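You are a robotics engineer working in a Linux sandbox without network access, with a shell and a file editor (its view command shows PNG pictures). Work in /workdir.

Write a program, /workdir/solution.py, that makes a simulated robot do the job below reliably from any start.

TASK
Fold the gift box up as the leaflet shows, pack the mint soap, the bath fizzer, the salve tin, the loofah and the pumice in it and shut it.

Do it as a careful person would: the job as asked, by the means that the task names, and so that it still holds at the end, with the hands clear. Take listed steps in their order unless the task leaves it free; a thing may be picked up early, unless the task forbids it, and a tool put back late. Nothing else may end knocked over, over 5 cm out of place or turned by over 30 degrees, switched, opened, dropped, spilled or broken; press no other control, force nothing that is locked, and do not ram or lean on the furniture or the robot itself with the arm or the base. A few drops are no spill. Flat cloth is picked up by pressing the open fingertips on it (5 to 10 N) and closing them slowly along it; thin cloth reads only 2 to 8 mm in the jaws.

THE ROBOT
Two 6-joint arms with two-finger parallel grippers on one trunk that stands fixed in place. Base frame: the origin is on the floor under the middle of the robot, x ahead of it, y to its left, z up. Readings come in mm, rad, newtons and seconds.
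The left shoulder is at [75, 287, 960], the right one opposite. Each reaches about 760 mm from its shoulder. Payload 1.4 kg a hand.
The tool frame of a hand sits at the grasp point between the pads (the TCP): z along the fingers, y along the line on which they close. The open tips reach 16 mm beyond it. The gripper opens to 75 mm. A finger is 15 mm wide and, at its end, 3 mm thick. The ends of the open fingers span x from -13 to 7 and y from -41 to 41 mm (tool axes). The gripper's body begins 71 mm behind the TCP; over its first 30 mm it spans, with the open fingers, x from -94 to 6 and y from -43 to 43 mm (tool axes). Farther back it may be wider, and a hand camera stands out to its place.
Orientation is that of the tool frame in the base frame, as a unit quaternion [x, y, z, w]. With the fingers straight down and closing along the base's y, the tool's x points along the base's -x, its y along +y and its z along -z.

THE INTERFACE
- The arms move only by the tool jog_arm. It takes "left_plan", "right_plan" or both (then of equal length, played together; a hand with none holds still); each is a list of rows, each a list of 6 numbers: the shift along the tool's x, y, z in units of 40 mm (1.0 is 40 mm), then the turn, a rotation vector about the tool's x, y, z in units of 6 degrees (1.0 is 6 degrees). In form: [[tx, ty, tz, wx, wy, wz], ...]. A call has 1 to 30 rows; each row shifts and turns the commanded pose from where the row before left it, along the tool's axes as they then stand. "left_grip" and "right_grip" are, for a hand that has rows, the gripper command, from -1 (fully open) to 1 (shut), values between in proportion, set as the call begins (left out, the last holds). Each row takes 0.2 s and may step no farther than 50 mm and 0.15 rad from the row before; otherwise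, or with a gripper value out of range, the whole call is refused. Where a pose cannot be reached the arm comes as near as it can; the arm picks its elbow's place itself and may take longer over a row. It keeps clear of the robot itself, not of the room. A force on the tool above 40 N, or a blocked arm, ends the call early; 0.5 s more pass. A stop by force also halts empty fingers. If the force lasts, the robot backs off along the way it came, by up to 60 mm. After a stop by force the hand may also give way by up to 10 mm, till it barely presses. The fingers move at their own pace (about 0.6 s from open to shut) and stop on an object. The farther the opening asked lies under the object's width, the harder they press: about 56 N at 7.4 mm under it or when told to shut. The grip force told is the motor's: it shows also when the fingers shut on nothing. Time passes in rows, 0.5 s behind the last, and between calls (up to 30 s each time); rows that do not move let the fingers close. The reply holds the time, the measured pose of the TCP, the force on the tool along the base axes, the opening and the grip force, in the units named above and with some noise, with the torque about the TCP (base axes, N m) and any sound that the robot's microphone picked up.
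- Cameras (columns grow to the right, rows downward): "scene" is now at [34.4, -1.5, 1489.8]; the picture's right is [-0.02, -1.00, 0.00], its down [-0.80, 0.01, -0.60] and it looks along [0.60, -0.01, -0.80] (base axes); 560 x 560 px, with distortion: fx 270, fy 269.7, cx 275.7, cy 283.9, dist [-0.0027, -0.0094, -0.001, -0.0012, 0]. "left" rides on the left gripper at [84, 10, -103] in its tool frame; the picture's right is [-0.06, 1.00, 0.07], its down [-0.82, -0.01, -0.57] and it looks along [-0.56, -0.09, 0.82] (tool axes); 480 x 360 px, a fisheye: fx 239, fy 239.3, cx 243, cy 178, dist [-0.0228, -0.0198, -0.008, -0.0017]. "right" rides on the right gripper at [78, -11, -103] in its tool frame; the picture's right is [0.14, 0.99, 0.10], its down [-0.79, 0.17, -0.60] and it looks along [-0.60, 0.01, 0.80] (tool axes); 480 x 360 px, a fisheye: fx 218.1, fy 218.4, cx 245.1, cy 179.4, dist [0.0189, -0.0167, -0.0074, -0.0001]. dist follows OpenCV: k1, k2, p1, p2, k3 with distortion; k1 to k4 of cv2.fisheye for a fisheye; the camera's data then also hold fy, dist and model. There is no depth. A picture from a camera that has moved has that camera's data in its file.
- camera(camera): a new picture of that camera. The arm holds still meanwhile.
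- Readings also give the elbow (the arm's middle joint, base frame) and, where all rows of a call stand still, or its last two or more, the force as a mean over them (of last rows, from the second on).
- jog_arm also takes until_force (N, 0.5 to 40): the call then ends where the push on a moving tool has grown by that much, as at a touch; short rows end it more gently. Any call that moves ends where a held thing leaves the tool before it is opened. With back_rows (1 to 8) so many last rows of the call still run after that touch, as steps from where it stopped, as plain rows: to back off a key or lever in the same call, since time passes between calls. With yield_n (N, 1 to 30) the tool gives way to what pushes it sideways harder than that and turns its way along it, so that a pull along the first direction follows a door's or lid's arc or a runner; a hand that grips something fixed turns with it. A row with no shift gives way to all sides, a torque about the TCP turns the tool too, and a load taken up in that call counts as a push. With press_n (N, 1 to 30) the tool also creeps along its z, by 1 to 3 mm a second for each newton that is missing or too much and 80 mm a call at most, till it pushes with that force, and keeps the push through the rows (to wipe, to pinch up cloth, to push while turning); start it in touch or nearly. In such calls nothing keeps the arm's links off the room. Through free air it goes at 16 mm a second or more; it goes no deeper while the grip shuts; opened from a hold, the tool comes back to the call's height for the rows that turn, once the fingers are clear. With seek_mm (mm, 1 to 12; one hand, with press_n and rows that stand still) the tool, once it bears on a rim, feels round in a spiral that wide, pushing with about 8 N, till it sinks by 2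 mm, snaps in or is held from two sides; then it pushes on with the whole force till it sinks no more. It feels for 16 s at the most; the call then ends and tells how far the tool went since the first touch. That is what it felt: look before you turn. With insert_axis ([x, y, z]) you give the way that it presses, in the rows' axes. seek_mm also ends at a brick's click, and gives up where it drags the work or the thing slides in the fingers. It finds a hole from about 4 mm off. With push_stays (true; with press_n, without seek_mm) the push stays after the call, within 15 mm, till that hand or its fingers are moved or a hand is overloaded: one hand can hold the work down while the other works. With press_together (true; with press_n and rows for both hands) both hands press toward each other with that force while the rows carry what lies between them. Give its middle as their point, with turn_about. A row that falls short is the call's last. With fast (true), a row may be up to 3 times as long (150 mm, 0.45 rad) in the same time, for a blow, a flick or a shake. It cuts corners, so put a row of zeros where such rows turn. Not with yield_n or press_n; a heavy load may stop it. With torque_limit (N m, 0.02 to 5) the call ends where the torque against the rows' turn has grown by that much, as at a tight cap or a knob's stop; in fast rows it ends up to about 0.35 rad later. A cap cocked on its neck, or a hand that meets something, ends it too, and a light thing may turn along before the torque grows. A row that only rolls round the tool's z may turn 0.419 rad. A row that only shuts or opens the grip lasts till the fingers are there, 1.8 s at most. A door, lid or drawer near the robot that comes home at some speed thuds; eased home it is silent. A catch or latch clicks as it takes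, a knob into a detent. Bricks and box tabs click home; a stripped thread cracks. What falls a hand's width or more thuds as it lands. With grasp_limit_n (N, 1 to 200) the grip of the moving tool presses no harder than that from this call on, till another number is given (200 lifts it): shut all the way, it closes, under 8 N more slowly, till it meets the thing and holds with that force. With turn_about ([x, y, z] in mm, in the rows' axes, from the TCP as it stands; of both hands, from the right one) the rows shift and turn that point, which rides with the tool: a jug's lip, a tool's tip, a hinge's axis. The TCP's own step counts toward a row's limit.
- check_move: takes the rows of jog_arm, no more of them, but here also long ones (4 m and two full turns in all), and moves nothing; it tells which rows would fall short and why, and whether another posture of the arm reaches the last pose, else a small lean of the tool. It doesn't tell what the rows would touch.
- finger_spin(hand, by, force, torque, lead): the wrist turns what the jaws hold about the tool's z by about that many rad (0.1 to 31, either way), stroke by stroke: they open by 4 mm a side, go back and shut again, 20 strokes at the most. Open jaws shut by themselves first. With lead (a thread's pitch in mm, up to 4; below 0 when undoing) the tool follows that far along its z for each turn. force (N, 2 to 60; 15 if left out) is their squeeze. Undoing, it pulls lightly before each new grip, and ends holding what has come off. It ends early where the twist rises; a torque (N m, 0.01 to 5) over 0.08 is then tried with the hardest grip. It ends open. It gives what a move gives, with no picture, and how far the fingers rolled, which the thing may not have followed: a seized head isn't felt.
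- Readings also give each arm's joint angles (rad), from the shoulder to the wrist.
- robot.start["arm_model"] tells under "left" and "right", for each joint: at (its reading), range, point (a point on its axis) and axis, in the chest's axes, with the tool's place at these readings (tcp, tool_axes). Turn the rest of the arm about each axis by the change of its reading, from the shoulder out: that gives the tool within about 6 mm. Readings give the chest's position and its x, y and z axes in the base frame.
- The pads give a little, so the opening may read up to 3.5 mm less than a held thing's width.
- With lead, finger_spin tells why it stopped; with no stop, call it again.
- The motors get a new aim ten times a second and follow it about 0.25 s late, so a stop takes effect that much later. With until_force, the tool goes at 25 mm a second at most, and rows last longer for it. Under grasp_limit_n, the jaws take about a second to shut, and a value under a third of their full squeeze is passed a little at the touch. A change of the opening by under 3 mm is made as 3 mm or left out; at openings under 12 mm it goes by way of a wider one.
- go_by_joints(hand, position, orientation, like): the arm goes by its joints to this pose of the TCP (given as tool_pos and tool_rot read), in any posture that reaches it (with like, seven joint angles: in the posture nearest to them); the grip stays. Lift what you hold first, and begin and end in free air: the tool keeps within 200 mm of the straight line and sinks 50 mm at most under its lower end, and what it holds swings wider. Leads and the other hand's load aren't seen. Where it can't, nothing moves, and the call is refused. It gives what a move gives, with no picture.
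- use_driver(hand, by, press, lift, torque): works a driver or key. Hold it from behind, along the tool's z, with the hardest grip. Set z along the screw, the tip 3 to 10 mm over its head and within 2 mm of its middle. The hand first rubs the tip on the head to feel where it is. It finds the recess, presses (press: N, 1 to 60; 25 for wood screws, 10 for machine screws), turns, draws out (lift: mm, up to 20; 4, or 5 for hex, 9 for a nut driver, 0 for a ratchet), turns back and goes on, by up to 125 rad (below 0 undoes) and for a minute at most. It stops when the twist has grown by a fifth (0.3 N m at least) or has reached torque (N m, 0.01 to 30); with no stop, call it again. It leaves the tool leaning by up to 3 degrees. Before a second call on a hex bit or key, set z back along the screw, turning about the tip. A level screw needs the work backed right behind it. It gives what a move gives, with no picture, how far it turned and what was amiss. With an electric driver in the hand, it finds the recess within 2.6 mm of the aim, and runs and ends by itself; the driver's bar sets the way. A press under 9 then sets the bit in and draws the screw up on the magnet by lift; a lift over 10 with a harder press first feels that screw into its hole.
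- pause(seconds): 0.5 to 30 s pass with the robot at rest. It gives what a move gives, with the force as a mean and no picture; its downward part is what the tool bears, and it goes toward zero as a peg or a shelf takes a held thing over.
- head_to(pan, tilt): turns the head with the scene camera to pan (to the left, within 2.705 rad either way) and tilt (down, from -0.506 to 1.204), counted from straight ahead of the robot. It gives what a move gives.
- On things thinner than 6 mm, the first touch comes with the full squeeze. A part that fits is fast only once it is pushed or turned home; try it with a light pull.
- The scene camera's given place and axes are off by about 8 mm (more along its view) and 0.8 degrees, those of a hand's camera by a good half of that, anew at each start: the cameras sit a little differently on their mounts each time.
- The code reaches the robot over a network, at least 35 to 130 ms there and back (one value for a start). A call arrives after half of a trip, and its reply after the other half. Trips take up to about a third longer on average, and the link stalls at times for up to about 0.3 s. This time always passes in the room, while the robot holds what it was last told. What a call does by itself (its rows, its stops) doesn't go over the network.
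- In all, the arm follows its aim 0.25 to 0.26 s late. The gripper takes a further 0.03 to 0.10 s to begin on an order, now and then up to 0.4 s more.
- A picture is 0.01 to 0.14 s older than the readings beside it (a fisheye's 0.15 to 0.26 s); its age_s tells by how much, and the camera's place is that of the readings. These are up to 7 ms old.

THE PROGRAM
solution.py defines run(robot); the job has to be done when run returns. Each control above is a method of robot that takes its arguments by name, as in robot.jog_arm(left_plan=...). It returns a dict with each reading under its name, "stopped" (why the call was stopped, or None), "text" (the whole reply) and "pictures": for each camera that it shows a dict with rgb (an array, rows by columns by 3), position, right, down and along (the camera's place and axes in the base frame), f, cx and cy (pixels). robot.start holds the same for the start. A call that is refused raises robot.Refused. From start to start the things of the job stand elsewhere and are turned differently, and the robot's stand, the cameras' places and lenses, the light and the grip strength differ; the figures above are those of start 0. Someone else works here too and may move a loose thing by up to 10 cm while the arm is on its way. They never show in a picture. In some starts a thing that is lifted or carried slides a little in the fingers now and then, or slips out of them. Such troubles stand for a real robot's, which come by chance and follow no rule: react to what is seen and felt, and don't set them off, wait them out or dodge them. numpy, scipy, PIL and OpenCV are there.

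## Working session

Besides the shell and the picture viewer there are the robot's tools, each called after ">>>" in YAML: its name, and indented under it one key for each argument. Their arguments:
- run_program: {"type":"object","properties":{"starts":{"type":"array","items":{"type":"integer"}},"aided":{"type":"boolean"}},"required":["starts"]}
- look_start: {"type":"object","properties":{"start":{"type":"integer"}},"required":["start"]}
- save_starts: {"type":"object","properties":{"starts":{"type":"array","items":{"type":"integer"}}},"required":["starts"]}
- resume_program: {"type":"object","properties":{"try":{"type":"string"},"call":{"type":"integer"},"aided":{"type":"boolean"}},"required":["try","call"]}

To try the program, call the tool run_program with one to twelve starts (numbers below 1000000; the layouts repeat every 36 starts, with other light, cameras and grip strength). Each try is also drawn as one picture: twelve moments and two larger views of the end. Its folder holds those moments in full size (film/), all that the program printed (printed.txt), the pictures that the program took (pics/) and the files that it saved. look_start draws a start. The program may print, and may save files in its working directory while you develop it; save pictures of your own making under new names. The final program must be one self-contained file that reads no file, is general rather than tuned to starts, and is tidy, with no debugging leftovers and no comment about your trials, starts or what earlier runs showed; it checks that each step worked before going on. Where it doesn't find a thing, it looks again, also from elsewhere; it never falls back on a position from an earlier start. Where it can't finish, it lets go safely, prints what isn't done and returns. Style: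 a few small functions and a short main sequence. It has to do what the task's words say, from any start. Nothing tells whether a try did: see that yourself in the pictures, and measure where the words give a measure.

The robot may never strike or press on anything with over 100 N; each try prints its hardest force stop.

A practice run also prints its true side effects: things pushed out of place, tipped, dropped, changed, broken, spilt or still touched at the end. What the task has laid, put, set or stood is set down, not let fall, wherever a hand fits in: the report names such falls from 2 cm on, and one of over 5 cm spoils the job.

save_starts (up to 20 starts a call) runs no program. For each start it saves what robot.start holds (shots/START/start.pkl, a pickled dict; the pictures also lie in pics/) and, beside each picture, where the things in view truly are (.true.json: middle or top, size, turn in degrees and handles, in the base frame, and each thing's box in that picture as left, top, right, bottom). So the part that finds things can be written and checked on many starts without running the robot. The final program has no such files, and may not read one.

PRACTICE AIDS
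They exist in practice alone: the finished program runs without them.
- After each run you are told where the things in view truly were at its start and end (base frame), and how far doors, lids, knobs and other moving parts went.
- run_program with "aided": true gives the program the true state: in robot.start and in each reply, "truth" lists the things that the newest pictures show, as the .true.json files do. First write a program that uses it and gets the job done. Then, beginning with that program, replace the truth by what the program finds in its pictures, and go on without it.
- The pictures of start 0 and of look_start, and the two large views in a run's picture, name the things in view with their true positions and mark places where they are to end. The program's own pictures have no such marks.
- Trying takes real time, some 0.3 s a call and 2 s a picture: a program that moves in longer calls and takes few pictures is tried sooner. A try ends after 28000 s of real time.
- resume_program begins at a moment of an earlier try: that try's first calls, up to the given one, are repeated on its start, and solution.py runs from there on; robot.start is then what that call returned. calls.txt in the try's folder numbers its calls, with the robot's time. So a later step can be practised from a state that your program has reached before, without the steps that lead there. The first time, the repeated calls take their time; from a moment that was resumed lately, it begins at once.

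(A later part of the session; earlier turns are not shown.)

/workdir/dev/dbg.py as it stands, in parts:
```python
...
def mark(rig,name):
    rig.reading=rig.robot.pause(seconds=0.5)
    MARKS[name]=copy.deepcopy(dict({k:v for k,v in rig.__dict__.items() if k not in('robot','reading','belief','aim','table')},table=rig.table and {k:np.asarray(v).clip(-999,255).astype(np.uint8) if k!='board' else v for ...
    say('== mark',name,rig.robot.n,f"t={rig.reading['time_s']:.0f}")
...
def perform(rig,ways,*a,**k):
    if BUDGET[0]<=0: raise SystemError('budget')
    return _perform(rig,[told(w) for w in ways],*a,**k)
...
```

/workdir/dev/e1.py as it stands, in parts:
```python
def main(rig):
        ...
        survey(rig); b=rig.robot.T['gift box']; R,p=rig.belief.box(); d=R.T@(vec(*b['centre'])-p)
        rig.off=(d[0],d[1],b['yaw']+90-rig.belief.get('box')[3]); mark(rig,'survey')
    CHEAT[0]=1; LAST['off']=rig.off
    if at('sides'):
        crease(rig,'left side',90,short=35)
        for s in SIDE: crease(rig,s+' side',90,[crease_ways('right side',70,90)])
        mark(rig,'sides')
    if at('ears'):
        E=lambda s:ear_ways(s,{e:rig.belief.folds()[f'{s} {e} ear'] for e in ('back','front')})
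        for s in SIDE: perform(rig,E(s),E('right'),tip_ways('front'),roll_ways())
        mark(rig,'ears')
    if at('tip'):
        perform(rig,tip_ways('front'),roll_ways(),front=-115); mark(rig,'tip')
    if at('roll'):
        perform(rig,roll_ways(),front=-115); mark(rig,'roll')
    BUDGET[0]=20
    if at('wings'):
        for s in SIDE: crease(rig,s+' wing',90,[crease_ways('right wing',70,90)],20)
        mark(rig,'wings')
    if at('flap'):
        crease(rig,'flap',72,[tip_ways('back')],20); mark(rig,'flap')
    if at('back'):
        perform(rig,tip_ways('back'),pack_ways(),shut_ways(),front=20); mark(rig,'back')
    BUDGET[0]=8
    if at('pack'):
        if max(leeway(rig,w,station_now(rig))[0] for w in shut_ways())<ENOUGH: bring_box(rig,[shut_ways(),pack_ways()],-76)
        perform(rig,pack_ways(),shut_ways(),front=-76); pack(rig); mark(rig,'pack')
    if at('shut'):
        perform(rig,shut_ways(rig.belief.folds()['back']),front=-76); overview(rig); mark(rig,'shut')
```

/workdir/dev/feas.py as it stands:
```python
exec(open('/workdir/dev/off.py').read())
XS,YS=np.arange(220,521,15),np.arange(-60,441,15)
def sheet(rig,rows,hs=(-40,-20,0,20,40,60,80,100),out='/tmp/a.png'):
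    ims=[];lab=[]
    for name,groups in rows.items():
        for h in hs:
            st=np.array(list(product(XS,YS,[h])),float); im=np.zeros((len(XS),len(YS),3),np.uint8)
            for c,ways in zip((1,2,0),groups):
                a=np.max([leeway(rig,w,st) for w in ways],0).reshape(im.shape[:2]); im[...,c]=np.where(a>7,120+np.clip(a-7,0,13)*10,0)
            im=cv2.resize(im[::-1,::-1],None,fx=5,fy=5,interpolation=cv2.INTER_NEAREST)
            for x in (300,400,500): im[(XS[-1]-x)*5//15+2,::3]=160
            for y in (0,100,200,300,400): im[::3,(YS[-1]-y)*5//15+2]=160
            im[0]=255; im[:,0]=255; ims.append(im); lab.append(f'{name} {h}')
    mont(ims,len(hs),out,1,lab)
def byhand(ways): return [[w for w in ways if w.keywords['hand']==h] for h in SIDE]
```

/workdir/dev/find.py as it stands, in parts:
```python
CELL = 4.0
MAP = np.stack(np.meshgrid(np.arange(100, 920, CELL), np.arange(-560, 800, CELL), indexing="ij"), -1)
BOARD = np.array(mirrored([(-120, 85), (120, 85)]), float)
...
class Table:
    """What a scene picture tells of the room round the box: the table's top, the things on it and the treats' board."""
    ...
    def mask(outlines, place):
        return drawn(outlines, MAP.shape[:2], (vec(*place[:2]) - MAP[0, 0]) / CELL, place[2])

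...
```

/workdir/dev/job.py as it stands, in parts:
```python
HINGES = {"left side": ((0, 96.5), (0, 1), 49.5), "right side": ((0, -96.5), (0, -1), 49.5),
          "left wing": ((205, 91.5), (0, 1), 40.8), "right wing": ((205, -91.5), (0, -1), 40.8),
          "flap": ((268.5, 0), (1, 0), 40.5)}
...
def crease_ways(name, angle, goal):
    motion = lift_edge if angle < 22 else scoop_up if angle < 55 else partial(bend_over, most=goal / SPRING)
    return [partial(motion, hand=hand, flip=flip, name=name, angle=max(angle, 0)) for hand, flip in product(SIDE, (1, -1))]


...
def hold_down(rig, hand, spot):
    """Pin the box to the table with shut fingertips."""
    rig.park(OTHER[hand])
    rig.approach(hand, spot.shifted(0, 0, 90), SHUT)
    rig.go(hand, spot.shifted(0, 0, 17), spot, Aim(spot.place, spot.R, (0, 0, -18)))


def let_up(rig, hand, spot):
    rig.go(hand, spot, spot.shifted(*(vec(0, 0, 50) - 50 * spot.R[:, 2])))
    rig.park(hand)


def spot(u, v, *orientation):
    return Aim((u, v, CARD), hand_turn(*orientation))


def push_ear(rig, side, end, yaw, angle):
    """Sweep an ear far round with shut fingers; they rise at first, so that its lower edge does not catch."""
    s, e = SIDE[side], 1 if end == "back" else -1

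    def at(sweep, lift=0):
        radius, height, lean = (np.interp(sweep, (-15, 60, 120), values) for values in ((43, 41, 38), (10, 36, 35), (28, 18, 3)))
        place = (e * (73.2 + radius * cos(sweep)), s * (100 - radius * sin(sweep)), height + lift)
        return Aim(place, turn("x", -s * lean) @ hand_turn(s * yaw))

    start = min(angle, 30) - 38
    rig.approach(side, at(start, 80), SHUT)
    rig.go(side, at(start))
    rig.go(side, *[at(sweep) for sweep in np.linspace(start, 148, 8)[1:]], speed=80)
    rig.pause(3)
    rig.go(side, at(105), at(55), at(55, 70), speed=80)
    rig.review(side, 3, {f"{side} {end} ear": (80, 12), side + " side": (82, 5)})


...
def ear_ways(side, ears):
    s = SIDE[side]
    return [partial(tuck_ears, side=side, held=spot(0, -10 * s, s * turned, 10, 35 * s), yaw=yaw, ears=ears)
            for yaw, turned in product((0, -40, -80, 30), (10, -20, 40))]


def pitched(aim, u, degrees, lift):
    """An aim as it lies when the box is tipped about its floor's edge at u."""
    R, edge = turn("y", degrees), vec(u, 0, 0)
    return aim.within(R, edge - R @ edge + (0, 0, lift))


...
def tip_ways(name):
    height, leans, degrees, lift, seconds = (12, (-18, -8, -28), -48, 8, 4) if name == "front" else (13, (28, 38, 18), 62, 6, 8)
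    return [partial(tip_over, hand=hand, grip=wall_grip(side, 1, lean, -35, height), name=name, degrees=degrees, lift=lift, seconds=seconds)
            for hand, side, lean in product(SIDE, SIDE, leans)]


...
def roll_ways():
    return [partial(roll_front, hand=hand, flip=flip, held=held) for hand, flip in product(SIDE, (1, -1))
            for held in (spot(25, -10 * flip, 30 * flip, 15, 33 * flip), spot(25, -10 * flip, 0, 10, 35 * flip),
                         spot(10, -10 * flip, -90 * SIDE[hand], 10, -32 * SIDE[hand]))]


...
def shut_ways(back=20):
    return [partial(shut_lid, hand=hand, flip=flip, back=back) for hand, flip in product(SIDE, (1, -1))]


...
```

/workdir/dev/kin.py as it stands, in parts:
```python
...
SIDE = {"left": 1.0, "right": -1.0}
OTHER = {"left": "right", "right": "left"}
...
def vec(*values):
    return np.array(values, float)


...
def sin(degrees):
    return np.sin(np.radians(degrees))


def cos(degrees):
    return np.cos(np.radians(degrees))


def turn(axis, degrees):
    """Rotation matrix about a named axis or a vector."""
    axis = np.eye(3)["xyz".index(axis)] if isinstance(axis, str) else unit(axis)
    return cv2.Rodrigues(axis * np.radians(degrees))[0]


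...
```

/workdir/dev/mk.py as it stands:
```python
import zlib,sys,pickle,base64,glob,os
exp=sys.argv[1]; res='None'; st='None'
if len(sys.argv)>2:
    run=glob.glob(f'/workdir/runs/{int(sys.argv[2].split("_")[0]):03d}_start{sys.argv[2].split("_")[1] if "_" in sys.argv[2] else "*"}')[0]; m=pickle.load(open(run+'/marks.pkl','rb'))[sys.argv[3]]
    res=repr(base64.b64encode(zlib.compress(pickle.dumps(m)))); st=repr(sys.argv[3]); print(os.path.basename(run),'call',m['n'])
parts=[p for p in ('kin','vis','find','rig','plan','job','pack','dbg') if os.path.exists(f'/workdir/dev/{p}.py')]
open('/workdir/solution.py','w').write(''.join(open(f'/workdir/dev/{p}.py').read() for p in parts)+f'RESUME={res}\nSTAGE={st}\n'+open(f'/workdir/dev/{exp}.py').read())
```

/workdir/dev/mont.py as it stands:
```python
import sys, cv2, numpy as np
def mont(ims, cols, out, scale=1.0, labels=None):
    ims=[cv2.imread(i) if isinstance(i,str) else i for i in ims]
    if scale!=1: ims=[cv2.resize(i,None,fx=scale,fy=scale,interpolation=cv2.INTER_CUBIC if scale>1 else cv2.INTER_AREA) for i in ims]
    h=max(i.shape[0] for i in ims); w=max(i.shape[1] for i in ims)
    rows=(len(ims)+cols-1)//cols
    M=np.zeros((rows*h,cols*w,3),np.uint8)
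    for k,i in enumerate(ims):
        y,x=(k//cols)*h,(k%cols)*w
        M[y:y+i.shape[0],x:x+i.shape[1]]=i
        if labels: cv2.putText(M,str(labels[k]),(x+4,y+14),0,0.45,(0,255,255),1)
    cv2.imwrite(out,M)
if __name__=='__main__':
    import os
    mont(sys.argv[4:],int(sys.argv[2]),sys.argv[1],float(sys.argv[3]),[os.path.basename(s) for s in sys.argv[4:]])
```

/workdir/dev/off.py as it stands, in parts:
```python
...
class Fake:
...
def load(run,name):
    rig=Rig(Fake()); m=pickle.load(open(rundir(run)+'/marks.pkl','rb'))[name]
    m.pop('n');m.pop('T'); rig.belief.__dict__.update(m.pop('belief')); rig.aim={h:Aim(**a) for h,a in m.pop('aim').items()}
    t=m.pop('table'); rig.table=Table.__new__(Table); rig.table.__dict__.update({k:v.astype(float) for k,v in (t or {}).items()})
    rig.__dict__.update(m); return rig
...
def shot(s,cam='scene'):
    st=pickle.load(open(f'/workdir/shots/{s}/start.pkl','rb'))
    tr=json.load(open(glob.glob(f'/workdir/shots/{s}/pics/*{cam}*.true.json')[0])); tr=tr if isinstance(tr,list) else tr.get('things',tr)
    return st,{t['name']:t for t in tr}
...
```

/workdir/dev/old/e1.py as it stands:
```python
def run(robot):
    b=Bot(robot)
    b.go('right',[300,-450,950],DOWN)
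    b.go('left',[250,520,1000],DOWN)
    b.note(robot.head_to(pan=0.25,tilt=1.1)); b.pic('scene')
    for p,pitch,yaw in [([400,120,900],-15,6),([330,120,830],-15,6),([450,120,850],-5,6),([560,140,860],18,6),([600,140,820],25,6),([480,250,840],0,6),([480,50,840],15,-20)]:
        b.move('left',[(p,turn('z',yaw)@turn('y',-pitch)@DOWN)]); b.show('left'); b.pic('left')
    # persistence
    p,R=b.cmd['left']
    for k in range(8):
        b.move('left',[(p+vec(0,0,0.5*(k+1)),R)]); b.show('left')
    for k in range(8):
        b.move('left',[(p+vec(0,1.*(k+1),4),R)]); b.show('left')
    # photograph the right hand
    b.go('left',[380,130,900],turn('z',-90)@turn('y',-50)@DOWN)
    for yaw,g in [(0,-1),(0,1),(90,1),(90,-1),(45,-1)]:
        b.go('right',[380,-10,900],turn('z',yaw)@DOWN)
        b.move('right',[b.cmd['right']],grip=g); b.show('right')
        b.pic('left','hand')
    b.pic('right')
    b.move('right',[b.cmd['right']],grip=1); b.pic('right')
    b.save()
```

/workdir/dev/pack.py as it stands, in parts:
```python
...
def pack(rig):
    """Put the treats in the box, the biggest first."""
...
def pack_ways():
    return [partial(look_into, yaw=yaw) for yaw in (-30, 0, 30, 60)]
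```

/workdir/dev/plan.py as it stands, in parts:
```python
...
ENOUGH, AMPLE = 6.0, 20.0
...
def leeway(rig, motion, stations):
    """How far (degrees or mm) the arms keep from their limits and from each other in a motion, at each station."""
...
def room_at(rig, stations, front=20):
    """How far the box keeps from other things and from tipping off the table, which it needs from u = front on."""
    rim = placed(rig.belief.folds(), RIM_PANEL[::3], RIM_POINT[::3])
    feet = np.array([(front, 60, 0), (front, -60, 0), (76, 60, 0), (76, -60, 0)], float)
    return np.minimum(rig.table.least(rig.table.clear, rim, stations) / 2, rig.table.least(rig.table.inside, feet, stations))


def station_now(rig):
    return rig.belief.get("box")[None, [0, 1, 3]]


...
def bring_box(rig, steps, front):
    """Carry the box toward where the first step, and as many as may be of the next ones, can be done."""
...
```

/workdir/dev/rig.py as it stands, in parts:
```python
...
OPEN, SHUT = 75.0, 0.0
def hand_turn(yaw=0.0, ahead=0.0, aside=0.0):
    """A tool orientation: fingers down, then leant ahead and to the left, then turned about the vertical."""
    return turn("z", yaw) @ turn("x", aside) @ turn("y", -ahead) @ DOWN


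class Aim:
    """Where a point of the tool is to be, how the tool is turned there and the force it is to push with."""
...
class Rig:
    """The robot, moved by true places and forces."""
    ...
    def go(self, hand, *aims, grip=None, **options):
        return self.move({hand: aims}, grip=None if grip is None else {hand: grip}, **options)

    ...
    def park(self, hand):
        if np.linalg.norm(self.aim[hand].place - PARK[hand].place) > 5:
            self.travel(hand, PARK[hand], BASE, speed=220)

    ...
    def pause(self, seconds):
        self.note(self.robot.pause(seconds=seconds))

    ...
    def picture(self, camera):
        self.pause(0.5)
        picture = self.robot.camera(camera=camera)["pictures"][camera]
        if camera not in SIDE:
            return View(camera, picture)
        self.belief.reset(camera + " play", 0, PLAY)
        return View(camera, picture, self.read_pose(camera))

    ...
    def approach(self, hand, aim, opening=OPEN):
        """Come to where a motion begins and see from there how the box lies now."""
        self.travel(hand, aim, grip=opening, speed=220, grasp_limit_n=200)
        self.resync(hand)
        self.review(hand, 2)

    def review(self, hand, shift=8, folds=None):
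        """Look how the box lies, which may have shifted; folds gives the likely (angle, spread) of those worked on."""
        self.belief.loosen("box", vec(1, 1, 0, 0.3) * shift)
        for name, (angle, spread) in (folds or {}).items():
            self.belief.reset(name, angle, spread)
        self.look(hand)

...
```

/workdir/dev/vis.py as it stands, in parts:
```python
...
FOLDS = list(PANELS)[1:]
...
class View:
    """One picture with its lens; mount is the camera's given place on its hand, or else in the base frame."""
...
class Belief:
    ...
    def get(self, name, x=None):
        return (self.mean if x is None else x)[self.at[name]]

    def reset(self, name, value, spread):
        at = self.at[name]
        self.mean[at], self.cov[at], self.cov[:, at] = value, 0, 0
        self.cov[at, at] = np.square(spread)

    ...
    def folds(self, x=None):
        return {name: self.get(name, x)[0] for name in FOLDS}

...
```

>>> run_program:
  starts: [0,14,17]
  aided: true

```text
start 0: the program ran to its end; ended at 1040 s after 705 calls; force stops 1, the hardest at 40 N; side effects: none; picture: runs/085_start0/film.png
truly, at the start (base frame, mm): gift box middle [422.0, 148.0, 744.0], turned -59.0 degrees; mint soap middle [589.0, -46.0, 763.0], turned -141.0 degrees; gift box inside top [423.0, 149.0, 745.0], turned -59.0 degrees; bath fizzer middle [509.0, -97.0, 763.0], turned -143.0 degrees; salve tin middle [536.0, -184.0, 763.0], turned -26.0 degrees; loofah middle [595.0, -113.0, 764.0]; pumice middle [451.0, -148.0, 762.0], turned 83.0 degrees; gift box inner wall middle [287.0, 68.0, 744.0], turned to -0.0 degrees (shut 90.0, open 0.0); gift box wall top middle [310.0, 82.0, 744.0], turned to -0.0 degrees (shut 90.0, open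 0.0); gift box front wall middle [334.0, 96.0, 744.0], turned to -0.0 degrees (shut 90.0, open 0.0); gift box left front ear middle [272.0, 200.0, 744.0], turned to -0.0 degrees (shut 90.0, open 0.0); gift box right front ear middle [395.0, -8.0, 744.0], turned to -0.0 degrees (shut 90.0, open 0.0); gift box left side middle [360.0, 252.0, 744.0], turned to 0.0 degrees (shut 90.0, open 0.0); gift box right side middle [483.0, 43.0, 744.0], turned to 0.0 degrees (shut 90.0, open 0.0); gift box back wall middle [509.0, 199.0, 744.0], turned to -0.0 degrees (shut 90.0, open 0.0); gift box left back ear middle [447.0, 303.0, 744.0], turned to 0.0 degrees (shut 90.0, open 0.0)
truly, at the end (base frame, mm): gift box middle [321.0, 74.0, 744.0], turned -9.0 degrees; mint soap middle [379.0, 100.0, 757.0], turned -115.0 degrees; gift box inside top [322.0, 76.0, 745.0], turned -9.0 degrees; bath fizzer middle [273.0, 53.0, 756.0], turned -153.0 degrees; salve tin middle [334.0, 94.0, 756.0], turned 146.0 degrees; loofah middle [277.0, 112.0, 757.0]; pumice middle [372.0, 36.0, 756.0], turned 135.0 degrees; gift box lid flap middle [364.0, 345.0, 768.0], turned to 71.5 degrees (shut 90.0, open 0.0); gift box left lid wing middle [261.0, 286.0, 765.0], turned to 89.8 degrees (shut 90.0, open 0.0); gift box lid middle [352.0, 269.0, 746.0], turned to 2.0 degrees (shut 90.0, open 0.0); gift box right lid wing middle [443.0, 257.0, 765.0], turned to 90.1 degrees (shut 90.0, open 0.0); gift box left back ear middle [248.0, 164.0, 779.0], turned to 82.4 degrees (shut 90.0, open 0.0); gift box back wall middle [337.0, 174.0, 744.0], turned to -0.0 degrees (shut 90.0, open 0.0); gift box inner wall middle [297.0, -80.0, 749.0], turned to 1.0 degrees (shut 90.0, open 0.0)
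truly, parts that move: gift box inner wall turns from 90 (shut) to 0 (open) degrees: -0 at the start, -0 to 13.2 on the way, 1 at the end; gift box wall top turns from 90 (shut) to 0 (open) degrees: -0 at the start, -1.6 to 19.3 on the way, 7.2 at the end; gift box front wall turns from 90 (shut) to 0 (open) degrees: -0 at the start, -1.3 to 2.5 on the way, 0.7 at the end; gift box left front ear turns from 90 (shut) to 0 (open) degrees: -0 at the start, -29.6 to 144.1 on the way, 26.7 at the end; gift box right front ear turns from 90 (shut) to 0 (open) degrees: -0 at the start, -29.6 to 12.9 on the way, 0.2 at the end; gift box left side turns from 90 (shut) to 0 (open) degrees: 0 at the start, 0 to 148.6 on the way, 57.9 at the end; gift box right side turns from 90 (shut) to 0 (open) degrees: 0 at the start, 0 to 148.6 on the way, 83.9 at the end; gift box back wall turns from 90 (shut) to 0 (open) degrees: -0 at the start, -1.9 to 2.3 on the way, -0 at the end

start 14: the program ran to its end; ended at 1054 s after 714 calls; force stops 0; side effects: none; picture: runs/085_start14/film.png
truly, at the start (base frame, mm): gift box middle [448.0, 93.0, 742.0], turned -102.0 degrees; mint soap middle [311.0, -315.0, 760.0], turned 122.0 degrees; gift box inside top [450.0, 93.0, 744.0], turned -102.0 degrees; bath fizzer middle [267.0, -259.0, 761.0], turned -169.0 degrees; salve tin middle [352.0, -253.0, 760.0], turned -32.0 degrees; loofah middle [316.0, -189.0, 762.0]; pumice middle [378.0, -155.0, 760.0], turned -165.0 degrees; gift box right front ear middle [323.0, -4.0, 742.0], turned to -0.0 degrees (shut 90.0, open 0.0); treats board middle [339.0, -226.0, 745.0], turned 135.0 degrees; gift box inner wall middle [295.0, 126.0, 742.0], turned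 to -0.0 degrees (shut 90.0, open 0.0); gift box wall top middle [322.0, 120.0, 742.0], turned to -0.0 degrees (shut 90.0, open 0.0); gift box front wall middle [349.0, 115.0, 742.0], turned to -0.0 degrees (shut 90.0, open 0.0); gift box right side middle [423.0, -25.0, 742.0], turned to 0.0 degrees (shut 90.0, open 0.0); gift box right back ear middle [521.0, -46.0, 742.0], turned to 0.0 degrees (shut 90.0, open 0.0); gift box left front ear middle [374.0, 233.0, 742.0], turned to -0.0 degrees (shut 90.0, open 0.0); gift box back wall middle [547.0, 72.0, 742.0], turned to -0.0 degrees (shut 90.0, open 0.0)
truly, at the end (base frame, mm): gift box middle [373.0, 90.0, 742.0], turned -9.0 degrees; mint soap middle [413.0, 56.0, 754.0], turned -40.0 degrees; gift box inside top [373.0, 91.0, 744.0], turned -9.0 degrees; bath fizzer middle [360.0, 85.0, 756.0], turned -43.0 degrees; salve tin middle [335.0, 150.0, 754.0], turned 50.0 degrees; loofah middle [426.0, 124.0, 757.0]; pumice middle [317.0, 86.0, 754.0], turned -104.0 degrees; gift box lid flap middle [410.0, 326.0, 843.0], turned to 71.7 degrees (shut 90.0, open 0.0); gift box left lid wing middle [309.0, 279.0, 801.0], turned to 90.2 degrees (shut 90.0, open 0.0); treats board middle [339.0, -226.0, 745.0], turned 135.0 degrees; gift box lid middle [401.0, 273.0, 784.0], turned to 32.1 degrees (shut 90.0, open 0.0); gift box right lid wing middle [497.0, 250.0, 800.0], turned to 73.1 degrees (shut 90.0, open 0.0); gift box left back ear middle [315.0, 179.0, 768.0], turned to 76.3 degrees (shut 90.0, open 0.0); gift box back wall middle [388.0, 190.0, 743.0], turned to 1.6 degrees (shut 90.0, open 0.0)
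truly, parts that move: gift box right front ear turns from 90 (shut) to 0 (open) degrees: -0 at the start, -27.8 to 6.5 on the way, 1.9 at the end; gift box inner wall turns from 90 (shut) to 0 (open) degrees: -0 at the start, -0.4 to 10.9 on the way, -0.2 at the end; gift box wall top turns from 90 (shut) to 0 (open) degrees: -0 at the start, -0.2 to 15.8 on the way, 3.8 at the end; gift box front wall turns from 90 (shut) to 0 (open) degrees: -0 at the start, -0.7 to 2.5 on the way, 0.9 at the end; gift box right side turns from 90 (shut) to 0 (open) degrees: 0 at the start, 0 to 147.9 on the way, 70.8 at the end; gift box right back ear turns from 90 (shut) to 0 (open) degrees: 0 at the start, -27.8 to 26.2 on the way, 11.5 at the end; gift box left front ear turns from 90 (shut) to 0 (open) degrees: -0 at the start, -27.8 to 142.3 on the way, 79.1 at the end; gift box back wall turns from 90 (shut) to 0 (open) degrees: -0 at the start, -1.9 to 8.4 on the way, 1.6 at the end

start 17: the program ran to its end; ended at 1057 s after 706 calls; force stops 0; side effects: none; picture: runs/085_start17/film.png
truly, at the start (base frame, mm): gift box middle [429.0, 198.0, 749.0], turned -107.0 degrees; mint soap middle [402.0, -143.0, 766.0], turned 87.0 degrees; gift box inside top [431.0, 198.0, 750.0], turned -107.0 degrees; bath fizzer middle [246.0, -113.0, 768.0], turned -148.0 degrees; salve tin middle [298.0, -190.0, 768.0], turned -120.0 degrees; loofah middle [334.0, -103.0, 768.0]; pumice middle [236.0, -174.0, 767.0], turned 92.0 degrees; treats board middle [308.0, -146.0, 752.0], turned 81.0 degrees; gift box right front ear middle [297.0, 112.0, 749.0], turned to -0.0 degrees (shut 90.0, open 0.0); gift box right side middle [395.0, 82.0, 749.0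], turned to 0.0 degrees (shut 90.0, open 0.0); gift box wall top middle [306.0, 235.0, 749.0], turned to -0.0 degrees (shut 90.0, open 0.0); gift box front wall middle [332.0, 227.0, 749.0], turned to -0.0 degrees (shut 90.0, open 0.0); gift box inner wall middle [279.0, 243.0, 749.0], turned to -0.0 degrees (shut 90.0, open 0.0); gift box right back ear middle [491.0, 54.0, 749.0], turned to 0.0 degrees (shut 90.0, open 0.0); gift box back wall middle [526.0, 169.0, 749.0], turned to -0.0 degrees (shut 90.0, open 0.0); gift box left front ear middle [366.0, 344.0, 749.0], turned to -0.0 degrees (shut 90.0, open 0.0)
truly, at the end (base frame, mm): gift box middle [326.0, 88.0, 749.0], turned 0.0 degrees; mint soap middle [272.0, 71.0, 760.0], turned 43.0 degrees; bath fizzer middle [327.0, 73.0, 762.0], turned -58.0 degrees; salve tin middle [268.0, 139.0, 762.0], turned 104.0 degrees; loofah middle [363.0, 135.0, 762.0]; treats board middle [308.0, -146.0, 752.0], turned 81.0 degrees; gift box left back ear middle [257.0, 162.0, 774.0], turned to 89.4 degrees (shut 90.0, open 0.0); gift box back wall middle [326.0, 166.0, 774.0], turned to 87.4 degrees (shut 90.0, open 0.0)
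truly, parts that move: gift box right front ear turns from 90 (shut) to 0 (open) degrees: -0 at the start, -26.5 to 148.1 on the way, 89.6 at the end; gift box right side turns from 90 (shut) to 0 (open) degrees: 0 at the start, 0 to 147.2 on the way, 89.7 at the end; gift box wall top turns from 90 (shut) to 0 (open) degrees: -0 at the start, -0 to 98.2 on the way, 82.5 at the end; gift box front wall turns from 90 (shut) to 0 (open) degrees: -0 at the start, -0 to 90.6 on the way, 89.5 at the end; gift box inner wall turns from 90 (shut) to 0 (open) degrees: -0 at the start, -0 to 108.5 on the way, 96.6 at the end; gift box right back ear turns from 90 (shut) to 0 (open) degrees: 0 at the start, -26.9 to 143.5 on the way, 83.6 at the end; gift box back wall turns from 90 (shut) to 0 (open) degrees: -0 at the start, -1.4 to 88.3 on the way, 87.4 at the end; gift box left front ear turns from 90 (shut) to 0 (open) degrees: -0 at the start, -27.8 to 144.1 on the way, 89.6 at the end
```

```bash
cd /workdir; dev/L 3
```

```text
##### 085_start0

20 see R #5 0.82 0.4s [416.4 147. 741.2 31.] err [5 -2 1] -0.0 
23 see R #6 0.85 0.3s [417. 147.4 739.1 31.1] err [5 -2 3] -0.1 
== mark survey 25 t=41 
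25 lift L L side -> ls=18 
38 lift L L side 
 !! 48 stopped stopped in row 4 (L hand): the force on the tool passed its limit at 40 N (the readings are from after the stop); the commanded pose is now the measured one 
RECOVER 
54 scoop L L side (ls=116) -> ls=64 
70 carry L L [428 130 30] > [240 172 -30] 
83 carry L L [242 169 -29] > [324 191 -10] 
96 bend L L side (lbe=-30 lfe=-30 ls=149) -> lbe=-14 lfe=-14 ls=88 
111 lift L R side -> rs=15 
124 lift L R side -> rs=27 
137 scoop L R side (rs=120) -> rs=66 
153 bend L R side (rbe=-30 rfe=-30 rs=149) -> rbe=-14 rfe=-14 rs=88 
== mark sides 168 t=229 
168 carry L L [329 201 -13] > [396 172 0] 
182 tuck L -40 (lbe=147) (lbe=83 lfe=144) -> lfe=82 
214 carry L L [396 173 -1] > [324 96 10] 
227 tuck R -80 (rbe=23) (rbe=6 rfe=13 rs=103) -> rfe=1 rs=88 
== mark ears 260 t=374 
260 carry L L [321 98 8] > [360 134 40] 
274 tip L front (inner=13 top=19) -> inner=1 top=7 
== mark tip 290 t=414 
290 roll R () -> lfe=79 
== mark roll 324 t=464 
324 carry L L [363 129 37] > [240 248 -10] 
338 lift L L wing -> lw=6 
351 lift L L wing -> lw=28 
364 scoop L L wing (lw=118) -> lw=65 
380 bend L L wing (lw=151) -> lw=90 
394 lift L R wing -> rw=13 
407 lift L R wing -> rw=29 
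420 scoop L R wing (rw=118) -> rw=65 
436 bend L R wing (rw=151) -> rw=90 
== mark wings 451 t=638 
451 lift L flap -> flap=16 
464 lift L flap -> flap=33 
477 carry L R [249 263 -15] > [264 267 80] 
490 scoop L flap (flap=118) -> flap=65 
506 bend L flap (flap=121) -> flap=71 
== mark flap 523 t=740 
523 tip L back (lfe=4 ls=31 rs=78) -> lfe=26 ls=58 rs=88 
== mark back 538 t=769 
538 carry L R [271 240 75] > [324 115 80] 
553 look -30 -> lid=2 
564 take R [-177 -302 9] 51x51 y101 s0.93 lean13 loof [0 -4 16] y101 put [31 52] [2 -8 -2] y101 
588 take R [-242 -169 9] 53x35 y11 s0.90 lean0 pumi [4 -2 14] y4 put [-29 -52] [1 -5 1] y54 
609 take R [-114 -285 9] 53x35 y141 s0.80 lean30 mint [3 -2 15] y140 put [35 -52] [2 -3 2] y164 
628 take R [-177 -216 9] 44x44 y101 s0.90 lean0 bath [1 -3 15] y138 put [-29 44] [2 -3 1] y127 
648 take R [-257 -258 9] 41x41 y101 s0.92 lean0 salv [0 -3 15] y75 
663 take R [-240 -204 9] 44x44 y101 s0.89 lean0 salv [4 -4 15] y76 put [23 -8] [1 -4 1] y65 
== mark pack 676 t=983 
676 shut L () -> rs=84 
== mark shut 705 t=1040 

##### 085_start14

17 see R #4 0.87 0.2s [449. 100.6 740.7 -11.9] err [1 -8 0] -0.1 
20 see R #5 0.86 0.2s [449.2 100.6 740.4 -11.9] err [0 -8 0] -0.1 
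23 see R #6 0.64 0.6s [449. 100.5 741.1 -11.9] err [1 -8 -1] -0.1 
== mark survey 25 t=43 
25 lift L L side -> ls=17 
39 lift L L side -> ls=25 
53 scoop L L side (ls=117) -> ls=64 
69 carry L L [451 91 -12] > [408 115 -30] 
83 bend L L side (lbe=-28 lfe=-28 ls=148) -> lbe=-13 lfe=-13 ls=88 
98 lift L R side -> rs=18 
111 lift L R side -> rs=28 
124 scoop L R side (rs=118) -> rs=65 
140 bend L R side (rbe=-28 rfe=-28 rs=148) -> rbe=-13 rfe=-13 rs=88 
== mark sides 155 t=218 
155 carry L L [419 110 -29] > [396 58 0] 
170 tuck L -40 (lbe=152) (lbe=86 lfe=141) -> lfe=80 
202 tuck R -80 (rbe=26) (rbe=11 rfe=6 rs=100) -> rfe=1 rs=88 
== mark ears 235 t=349 
235 tip L front (inner=11 top=16) -> inner=1 rs=71 top=4 
== mark tip 250 t=372 
251 roll L () -> 
== mark roll 285 t=425 
285 carry L L [393 51 -1] > [240 229 -20] 
298 lift L L wing -> lw=9 
312 lift L L wing -> lw=28 
327 scoop L L wing (lw=118) -> lw=65 
343 bend L L wing (lw=152) -> lw=90 
357 lift L R wing -> rw=11 
374 lift L R wing -> rw=25 
387 scoop L R wing (rw=118) -> rw=65 
403 bend L R wing (rw=152) -> rw=90 
== mark wings 419 t=604 
419 lift L flap -> flap=10 
432 lift L flap -> flap=27 
445 carry L L [242 222 -21] > [312 229 80] 
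458 scoop L flap (flap=119 lbe=76) -> flap=66 
474 bend L flap (flap=121) -> flap=72 
== mark flap 490 t=706 
490 tip L back (rs=90) -> 
== mark back 506 t=736 
506 carry L R [297 201 78] > [324 191 90] 
520 carry L R [314 191 89] > [312 115 60] 
535 look 0 -> lid=14 
546 take R [-372 -213 9] 53x35 y60 s0.89 lean0 mint [-3 -3 10] y62 put [-29 -52] [-3 -1 -3] y62 
567 take R [-201 -191 9] 53x35 y140 s0.74 lean0 pumi [-2 -3 10] y135 put [-21 52] [0 -5 -3] y175 
588 take L [-260 -153 9] 51x51 y120 s0.93 lean8 loof [-3 -5 12] y120 put [39 -48] [-3 -7 -4] y120 
607 take R [-342 -151 9] 41x41 y120 s0.85 lean0 bath [-6 1 11] y131 put [-21 12] [-5 -7 -1] y56 
625 take R [-297 -219 9] 44x44 y120 s0.85 lean20 salv [-3 -2 10] y88 put [35 44] [-2 -4 -3] y149 
== mark pack 642 t=943 
642 carry L R [310 117 60] > [240 58 20] 
656 carry L R [263 57 20] > [240 96 30] 
670 carry L R [256 90 30] > [384 134 80] 
684 shut L (lid=53 rs=71 rw=74) -> 
== mark shut 714 t=1054 

##### 085_start17

20 see R #5 0.83 0.4s [434.8 199.5 746. -17.3] err [-5 -3 1] 0.3 
23 see R #6 0.79 0.4s [434.5 199.2 747.6 -17.4] err [-5 -3 0] 0.4 
== mark survey 25 t=43 
25 lift L L side -> ls=6 
42 lift L L side -> ls=22 
57 lift L L side -> ls=28 
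72 scoop L L side (ls=118) -> ls=65 
90 bend L L side (lbe=-28 lfe=-28 ls=148) -> lbe=-13 lfe=-13 ls=88 
105 lift L R side -> rs=18 
120 lift L R side -> rs=27 
133 scoop L R side (rs=118) -> rs=65 
152 bend L R side (rbe=-27 rfe=-26 rs=147) -> rbe=-12 rfe=-12 rs=88 
== mark sides 168 t=230 
168 carry L L [438 197 -15] > [384 77 -10] 
182 tuck L -40 (lbe=148) (lbe=84 lfe=144) -> lfe=82 
214 tuck R -80 (rbe=143) (rbe=82 rfe=148) -> rfe=84 
== mark ears 247 t=364 
247 tip L front (front=37) -> front=16 
== mark tip 262 t=387 
263 roll L (front=86) 
 !! 283 stopped stopped in row 1 (L hand): the held thing L the tool; the commanded pose is now the measured one 
 ~~ 291 heard click, click -> front=90 inner=98 lfe=90 ls=90 rfe=90 rs=90 top=80 
== mark roll 297 t=442 
297 carry L L [388 70 -8] > [240 229 -20] 
310 lift L L wing -> lw=8 
323 lift L L wing -> lw=19 
340 lift L L wing -> lw=29 
353 scoop L L wing (lw=118) -> lw=65 
373 bend L L wing (lw=152) -> lw=91 
388 lift L R wing -> rw=16 
404 lift L R wing -> rw=29 
417 scoop L R wing (rw=119) -> rw=66 
433 carry L L [267 204 -13] > [240 229 -20] 
446 bend L R wing (rw=152) -> rw=90 
== mark wings 462 t=662 
462 lift L flap -> flap=7 
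476 lift L flap -> flap=28 
490 carry L R [263 215 -12] > [276 210 70] 
503 scoop L flap (flap=120) -> flap=66 
519 bend L flap (flap=122) -> flap=72 
== mark flap 535 t=767 
535 tip L back (back=54) -> back=20 
== mark back 550 t=796 
550 carry L R [278 222 70] > [324 96 90] 
565 look -30 -> back=16 
576 take R [-275 88 9] 53x35 y179 s0.92 lean0 pumi [4 -1 10] y1 put [-29 -52] [2 3 -3] y62 
594 take R [-249 -80 9] 53x35 y179 s0.90 lean0 mint [7 1 9] y176 put [-25 52] [2 -2 -4] y133 
614 take L [-198 -17 9] 51x51 y89 s0.94 lean0 loof [-3 6 11] y89 put [39 -44] [3 4 -2] y89 
639 take L [-285 20 9] 44x44 y89 s0.92 lean8 salv [-3 6 11] y149 put [43 52] [3 4 -6] y14 
660 take R [-211 78 9] 41x41 y89 s0.89 lean0 bath [1 -1 11] y121 put [-21 -4] [0 0 -2] y32 
== mark pack 676 t=999 
676 shut L 
 !! 692 stopped stopped in row 3 (R hand): the held thing L the tool; the commanded pose is now the measured one (back=88 flap=86 lid=94) -> 
== mark shut 706 t=1057 
```

```bash
cd /workdir; python3 - <<'E'
s=open('dev/job.py').read()
a=s.index("def push_ear"); b=s.index("    start = min(angle, 30) - 38")
s=s[:a]+'''def push_ear(rig, side, end, yaw, angle):
    """Sweep an ear far round with shut fingers; at first only their tip touches it, low down, or the side would tip in."""
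    s, e = SIDE[side], 1 if end == "back" else -1

    def at(sweep, lift=0):
        radius, height, lean, turned = (np.interp(sweep, (45, 115), ends)
                                        for ends in ((44, 38), (12, 35), (25, 6), (5 if e > 0 else yaw, -35)))
        place = (e * (73.2 + radius * cos(sweep)), s * (100 - radius * sin(sweep)), height + lift)
        return Aim(place, turn("x", -s * lean) @ hand_turn(s * turned))

'''+s[b:]
s=s.replace("product((0, -40, -80, 30), (10, -20, 40))]","product((50, 70, 35), (10, -20, 40, 70))]")
s=s.replace("rig.go(side, at(105), at(55), at(55, 70), speed=80)","rig.go(side, at(110), at(68), at(68, 70), speed=80)")
open('dev/job.py','w').write(s)
s=open('dev/e1.py').read()
s=s.replace("        mark(rig,'ears')","        mark(rig,'ears')\n        if min(v for k,v in rig.belief.folds().items() if 'ear' in k)<65: return").replace("mark(rig,'roll')","mark(rig,'roll')\n        if 'click' not in rig.heard: return")
open('dev/e1.py','w').write(s)
E
cat > /tmp/t.py <<'E'
exec(open('/workdir/dev/feas.py').read())
rig=load(80,'sides')
rows={k:[ear_ways(s,e) for s in SIDE] for k,e in (('both',{'back':-14,'front':-14}),('back',{'back':-14}),('front',{'front':-14}))}
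sheet(rig,rows,hs=(-30,-20,-10,0,10,20,30))
E
python3 /tmp/t.py
```

```text
(no output)
```

View /tmp/a.png

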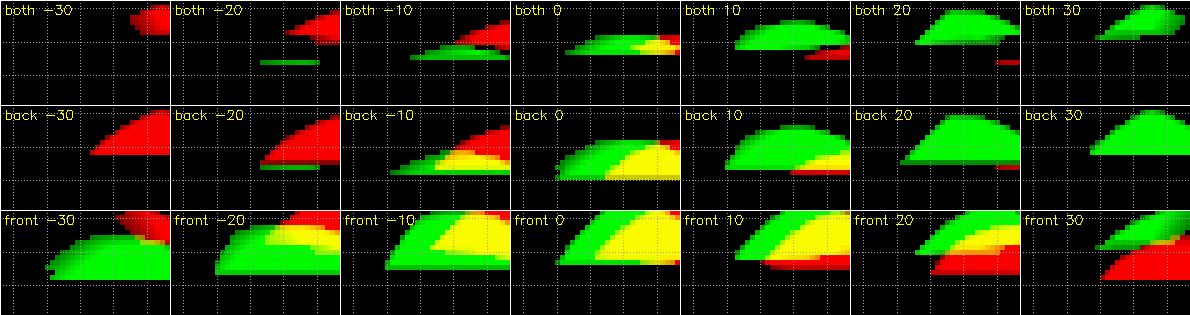

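```bash
cd /workdir; python3 - <<'E'
s=open('dev/job.py').read()
a=s.index("def push_ear"); b=s.index("def pitched")
s=s[:a]+'''def tuck_ear(rig, hand, held, name, angle, yaws, leans):
    """Sweep an ear far round with shut fingers, then set its side upright again.

    At first only the fingers' tip touches the ear, low down; a higher push would tip the side in and jam the ear.
    """
    side, end, _ = name.split()
    s, e = SIDE[side], 1 if end == "back" else -1

    def at(sweep, lift=0):
        radius, height, lean, yaw = (np.interp(sweep, (45, 115), ends) for ends in ((44, 38), (12, 35), leans, yaws))
        place = (e * (73.2 + radius * cos(sweep)), s * (100 - radius * sin(sweep)), height + lift)
        return Aim(place, turn("x", -s * lean) @ hand_turn(s * yaw))

    def beside(v, w, push=0):
        return Aim((e * 50, s * v, w), at(68).R, (0, -s * push, 0))

    hold_down(rig, OTHER[hand], held)
    start = min(angle, 30) - 32
    rig.approach(hand, at(start, 80), SHUT)
    rig.go(hand, at(start))
    rig.go(hand, *[at(sweep) for sweep in np.linspace(start, 148, 8)[1:]], speed=80)
    rig.pause(3)
    rig.go(hand, at(110), at(62), at(62, 55), speed=80)
    rig.go(hand, beside(135, 75), beside(135, 38))
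    rig.go(hand, beside(98, 38, 1.5), beside(125, 38), beside(110, 110), speed=80)
    rig.review(hand, 3, {name: (80, 12), side + " side": (89, 3)})
    rig.park(hand)
    let_up(rig, OTHER[hand], held)


def ear_ways(name, angle=-14):
    styles = [((yaw, -35), (25, 6)) for yaw in ((5,) if "back" in name else (50, 70, 35))]
    styles += [((85, 40), (8, 0)), ((50, 10), (14, 0))]
    holds = [(hand, spot(0, -10 * s, s * yaw, 10, 35 * s)) for yaw in (10, -20, 40, 70) for hand, s in SIDE.items()]
    holds += [("left", spot(-160, -50, yaw, 35)) for yaw in (0, 45, 90)]
    return [partial(tuck_ear, hand=hand, held=held, name=name, angle=angle, yaws=yaws, leans=leans)
            for yaws, leans in styles for hand, held in holds]


'''+s[b:]
open('dev/job.py','w').write(s)
s=open('dev/e1.py').read()
a=s.index("        E=lambda"); b=s.index("        mark(rig,'ears')")
s=s[:a]+'''        E=['left back ear','right back ear','left front ear','right front ear']
        for k,n in enumerate(E): perform(rig,ear_ways(n,rig.belief.folds()[n]),*[ear_ways(x) for x in E[k+1:]],tip_ways('front'),roll_ways())
'''+s[b:]
open('dev/e1.py','w').write(s)
E
cat > dev/dry.py <<'E'
exec(open('/workdir/dev/off.py').read())
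import time
LEAF={5:(75,82,207,58),6:(55,55,166,38),7:(8,50,133,45),8:(130,40,234,48),12:(70,56,191,56),20:(72,54,180,48),22:(105,62,208,73),23:(110,72,232,70),24:(50,42,156,35),25:(70,42,195,40),26:(150,50,253,55),27:(85,52,203,60),31:(75,68,185,62),32:(75,80,187,55)}
def layout(s):
    st,T=shot(s); v=View('scene',st['pictures']['scene']); b=T['gift box']; rig=Rig(Fake()); B=rig.belief
    B.reset('box',(*b['centre'],(b['yaw']+240)%360-150),1); t=rig.table=Table(B,v)
    top=(t.inside>0).astype(np.uint8); top[MAP[...,0]>560]=0
    pts=np.argwhere(top>0); near=np.array([(pts[pts[:,1]==c,0].min(),c) for c in range(130,235) if (pts[:,1]==c).any()]); k=np.polyfit(near[:,1],near[:,0],1)
    I,J=np.indices(top.shape); top=((I>np.polyval(k,J))&(MAP[...,0]>195)).astype(np.uint8)
    th=t.mask([BOARD],t.board)
    c0,r0,c1,r1=LEAF.get(s,(60,30,250,30)); a,bb=vec(900-3.5*r0,700-3.5*c0),vec(900-3.5*r1,700-3.5*c1)
    th|=t.mask([np.array([a,bb,bb+(300,0),a+(300,0)])],(0,0,0))
    t.inside,t.clear=(CELL*cv2.distanceTransform(a,cv2.DIST_L2,5) for a in (top,1-th)); return rig
OUT=[]
def carry(rig,hand,side,grip,station):
    rig.belief.mean[rig.belief.at['box']]=np.insert(station,2,rig.belief.get('box')[2]); OUT.append('[%d %d %d]'%tuple(station))
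def can(rig,tag,ways,*later,front=-20,**folds):
    for _ in range(4):
        if max(leeway(rig,w,station_now(rig))[0] for w in ways)>=ENOUGH and room_at(rig,station_now(rig),front)[0]>0: break
        try: bring_box(rig,[ways,*later],front)
        except Unfinished: tag='**'+tag.upper()+'**'; break
    else: tag='??'+tag
    OUT.append(tag)
    for k,v in folds.items(): rig.belief.reset(k.replace('_',' '),v,0)
def dry(s):
    rig=layout(s); OUT[:]=[str(s),'[%d %d %d]'%tuple(station_now(rig)[0])]; t=time.time()
    OUT.append('/'.join('%.0f'%min(max(leeway(rig,w,station_now(rig))[0] for w in crease_ways(n+' side',a,90)) for a in (0,30)) for n in SIDE))
    rig.belief.reset('left side',65,0)
    can(rig,'ls',crease_ways('left side',70,90),crease_ways('right side',70,90),left_side=88)
    can(rig,'rs',crease_ways('right side',70,90),right_side=88)
    E=['left back ear','right back ear','left front ear','right front ear']
    for k,n in enumerate(E): can(rig,''.join(w[0] for w in n.split()[:2]),ear_ways(n),*[ear_ways(x) for x in E[k+1:]],tip_ways('front'),roll_ways(),**{n:82})
    can(rig,'t',tip_ways('front'),roll_ways(),front=-115); can(rig,'ro',roll_ways(),front=-115); [rig.belief.reset(k,90,0) for k in ('front','top','inner')]
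    can(rig,'lw',crease_ways('left wing',70,90),crease_ways('right wing',70,90),front=20,left_wing=90); can(rig,'rw',crease_ways('right wing',70,90),front=20,right_wing=90)
    can(rig,'f',crease_ways('flap',30,72),crease_ways('flap',70,72),tip_ways('back'),front=20,flap=72); can(rig,'b',tip_ways('back'),shut_ways(),front=20,back=15)
    can(rig,'sh',shut_ways(),pack_ways(),front=-76); can(rig,'p',pack_ways(),shut_ways(),front=-76)
    return ' '.join(OUT)+' %.0fs'%(time.time()-t)
if __name__=='__main__':
    from multiprocessing import Pool
    with Pool(2) as p: R=p.map(dry,[int(a) for a in sys.argv[1:]] or range(36),1)
    open('/tmp/dry.txt','w').write('\n'.join(R))
    for r in R:
        w=r.split(); bad=[x for x in w if x[:2] in('**','??')]; first=max(map(float,w[4].split('/')))
        if bad or first<8 or len(R)<8: print(r if len(R)<8 else ' '.join(w[:5]+bad))
    print('carries',[r.count('[')-1 for r in R],'time',max(int(r.split()[-1][:-1]) for r in R))
E
export OMP_NUM_THREADS=1 OPENBLAS_NUM_THREADS=1; time python3 dev/dry.py
```

```text
5 [275 277 86] -46/20 **LS** **RS** **RF** **RO** **P**
7 [358 343 14] 20/20 **RF** **RO** **P**
13 [471 255 10] 20/3 **P**
18 [401 311 -35] 18/20 **P**
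22 [274 236 126] -14/20 **LS** **RS** **RO**
24 [412 330 74] 20/10 **P**
34 [465 56 33] -2/-41
carries [6, 6, 4, 6, 5, 8, 7, 4, 6, 6, 5, 6, 6, 9, 5, 6, 6, 4, 7, 5, 6, 7, 8, 7, 8, 5, 6, 6, 6, 9, 7, 5, 9, 5, 5, 6] time 61
real	4m4.122s
user	7m45.581s
sys	0m10.219s
```

```bash
cd /workdir; python3 - <<'E'
s=open('dev/dry.py').read()
s=s.replace("    rig.belief.reset('left side',65,0)","    rig.belief.reset(('left' if OUT[-1][0]!='-' or s==34 else 'right')+' side',65,0)").replace("; can(rig,'p',pack_ways(),shut_ways(),front=-76)","")
open('dev/dry.py','w').write(s)
E
export OMP_NUM_THREADS=1 OPENBLAS_NUM_THREADS=1; python3 dev/dry.py 5 7 22 32
cat > /tmp/t.py <<'E'
__name__='x'; exec(open('/workdir/dev/dry.py').read())
ST=np.array(list(product(range(240,521,8),range(20,401,10),range(-40,111,5))),float); ims=[]
for s in (5,7,22):
    rig=layout(s)
    for k in FOLDS:
        if 'side' in k or 'ear' in k: rig.belief.reset(k,88,0)
    st=ST[room_at(rig,ST,-115)>3]
    for n,ways in (('roll',roll_ways()),('rf',ear_ways('right front ear'))):
        L=np.array([leeway(rig,w,st) for w in ways]); j=np.argsort(-L.max(0))[:3]; print(s,n,(L.max(0)>7).sum(),[(st[i].astype(int).tolist(),int(L[:,i].argmax()),round(L[:,i].max())) for i in j])
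E
python3 /tmp/t.py
```

```text
5 [275 277 86] -46/20 [312 324 -30] ls [240 248 30] [300 267 40] rs lb [276 343 60] rb [240 248 30] [336 286 -40] lf **RF** [240 248 30] [348 400 50] t **RO** [240 381 20] lw rw [312 286 90] f b [444 153 90] sh 20s
7 [358 343 14] 20/20 ls rs [384 324 10] lb rb lf **RF** t **RO** [252 324 10] lw rw [288 248 80] f b [324 229 90] sh 9s
22 [274 236 126] -14/20 [348 324 20] ls rs [324 362 40] lb rb [444 362 40] lf [324 191 30] rf [372 248 40] t **RO** [252 324 10] lw rw [300 248 80] f b [336 210 90] sh 14s
32 [324 248 2] 20/20 ls rs lb [276 248 80] rb [324 267 -30] lf [312 172 40] rf [324 248 60] t [336 191 50] ro [240 305 10] lw rw [264 267 80] f b [336 210 90] sh 13s
carries [11, 4, 8, 8] time 20
5 roll 0 [([480, 210, 105], 10, 0), ([344, 400, 45], 8, 0), ([344, 300, 110], 6, 0)]
5 rf 0 [([480, 340, 100], 3, 0), ([360, 390, 55], 41, 0), ([360, 360, 50], 8, 0)]
7 roll 0 [([400, 230, 0], 1, 5), ([392, 230, 0], 1, 4), ([392, 240, 0], 1, 2)]
7 rf 0 [([368, 380, -5], 5, 0), ([384, 280, 20], 34, 0), ([384, 380, -15], 23, 0)]
22 roll 0 [([352, 350, 80], 7, 0), ([360, 340, 40], 8, 0), ([328, 400, 100], 7, 0)]
22 rf 4 [([352, 180, 20], 1, 17), ([352, 180, 25], 1, 12), ([352, 190, 20], 1, 10)]
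```

```bash
cd /workdir; python3 - <<'E'
s=open('dev/e1.py').read()
s=s.replace("perform(rig,pack_ways(),shut_ways(),front=-76); pack(rig)","pack(rig)")
open('dev/e1.py','w').write(s)
E
python3 dev/mk.py e1
```

```text
(no output)
```

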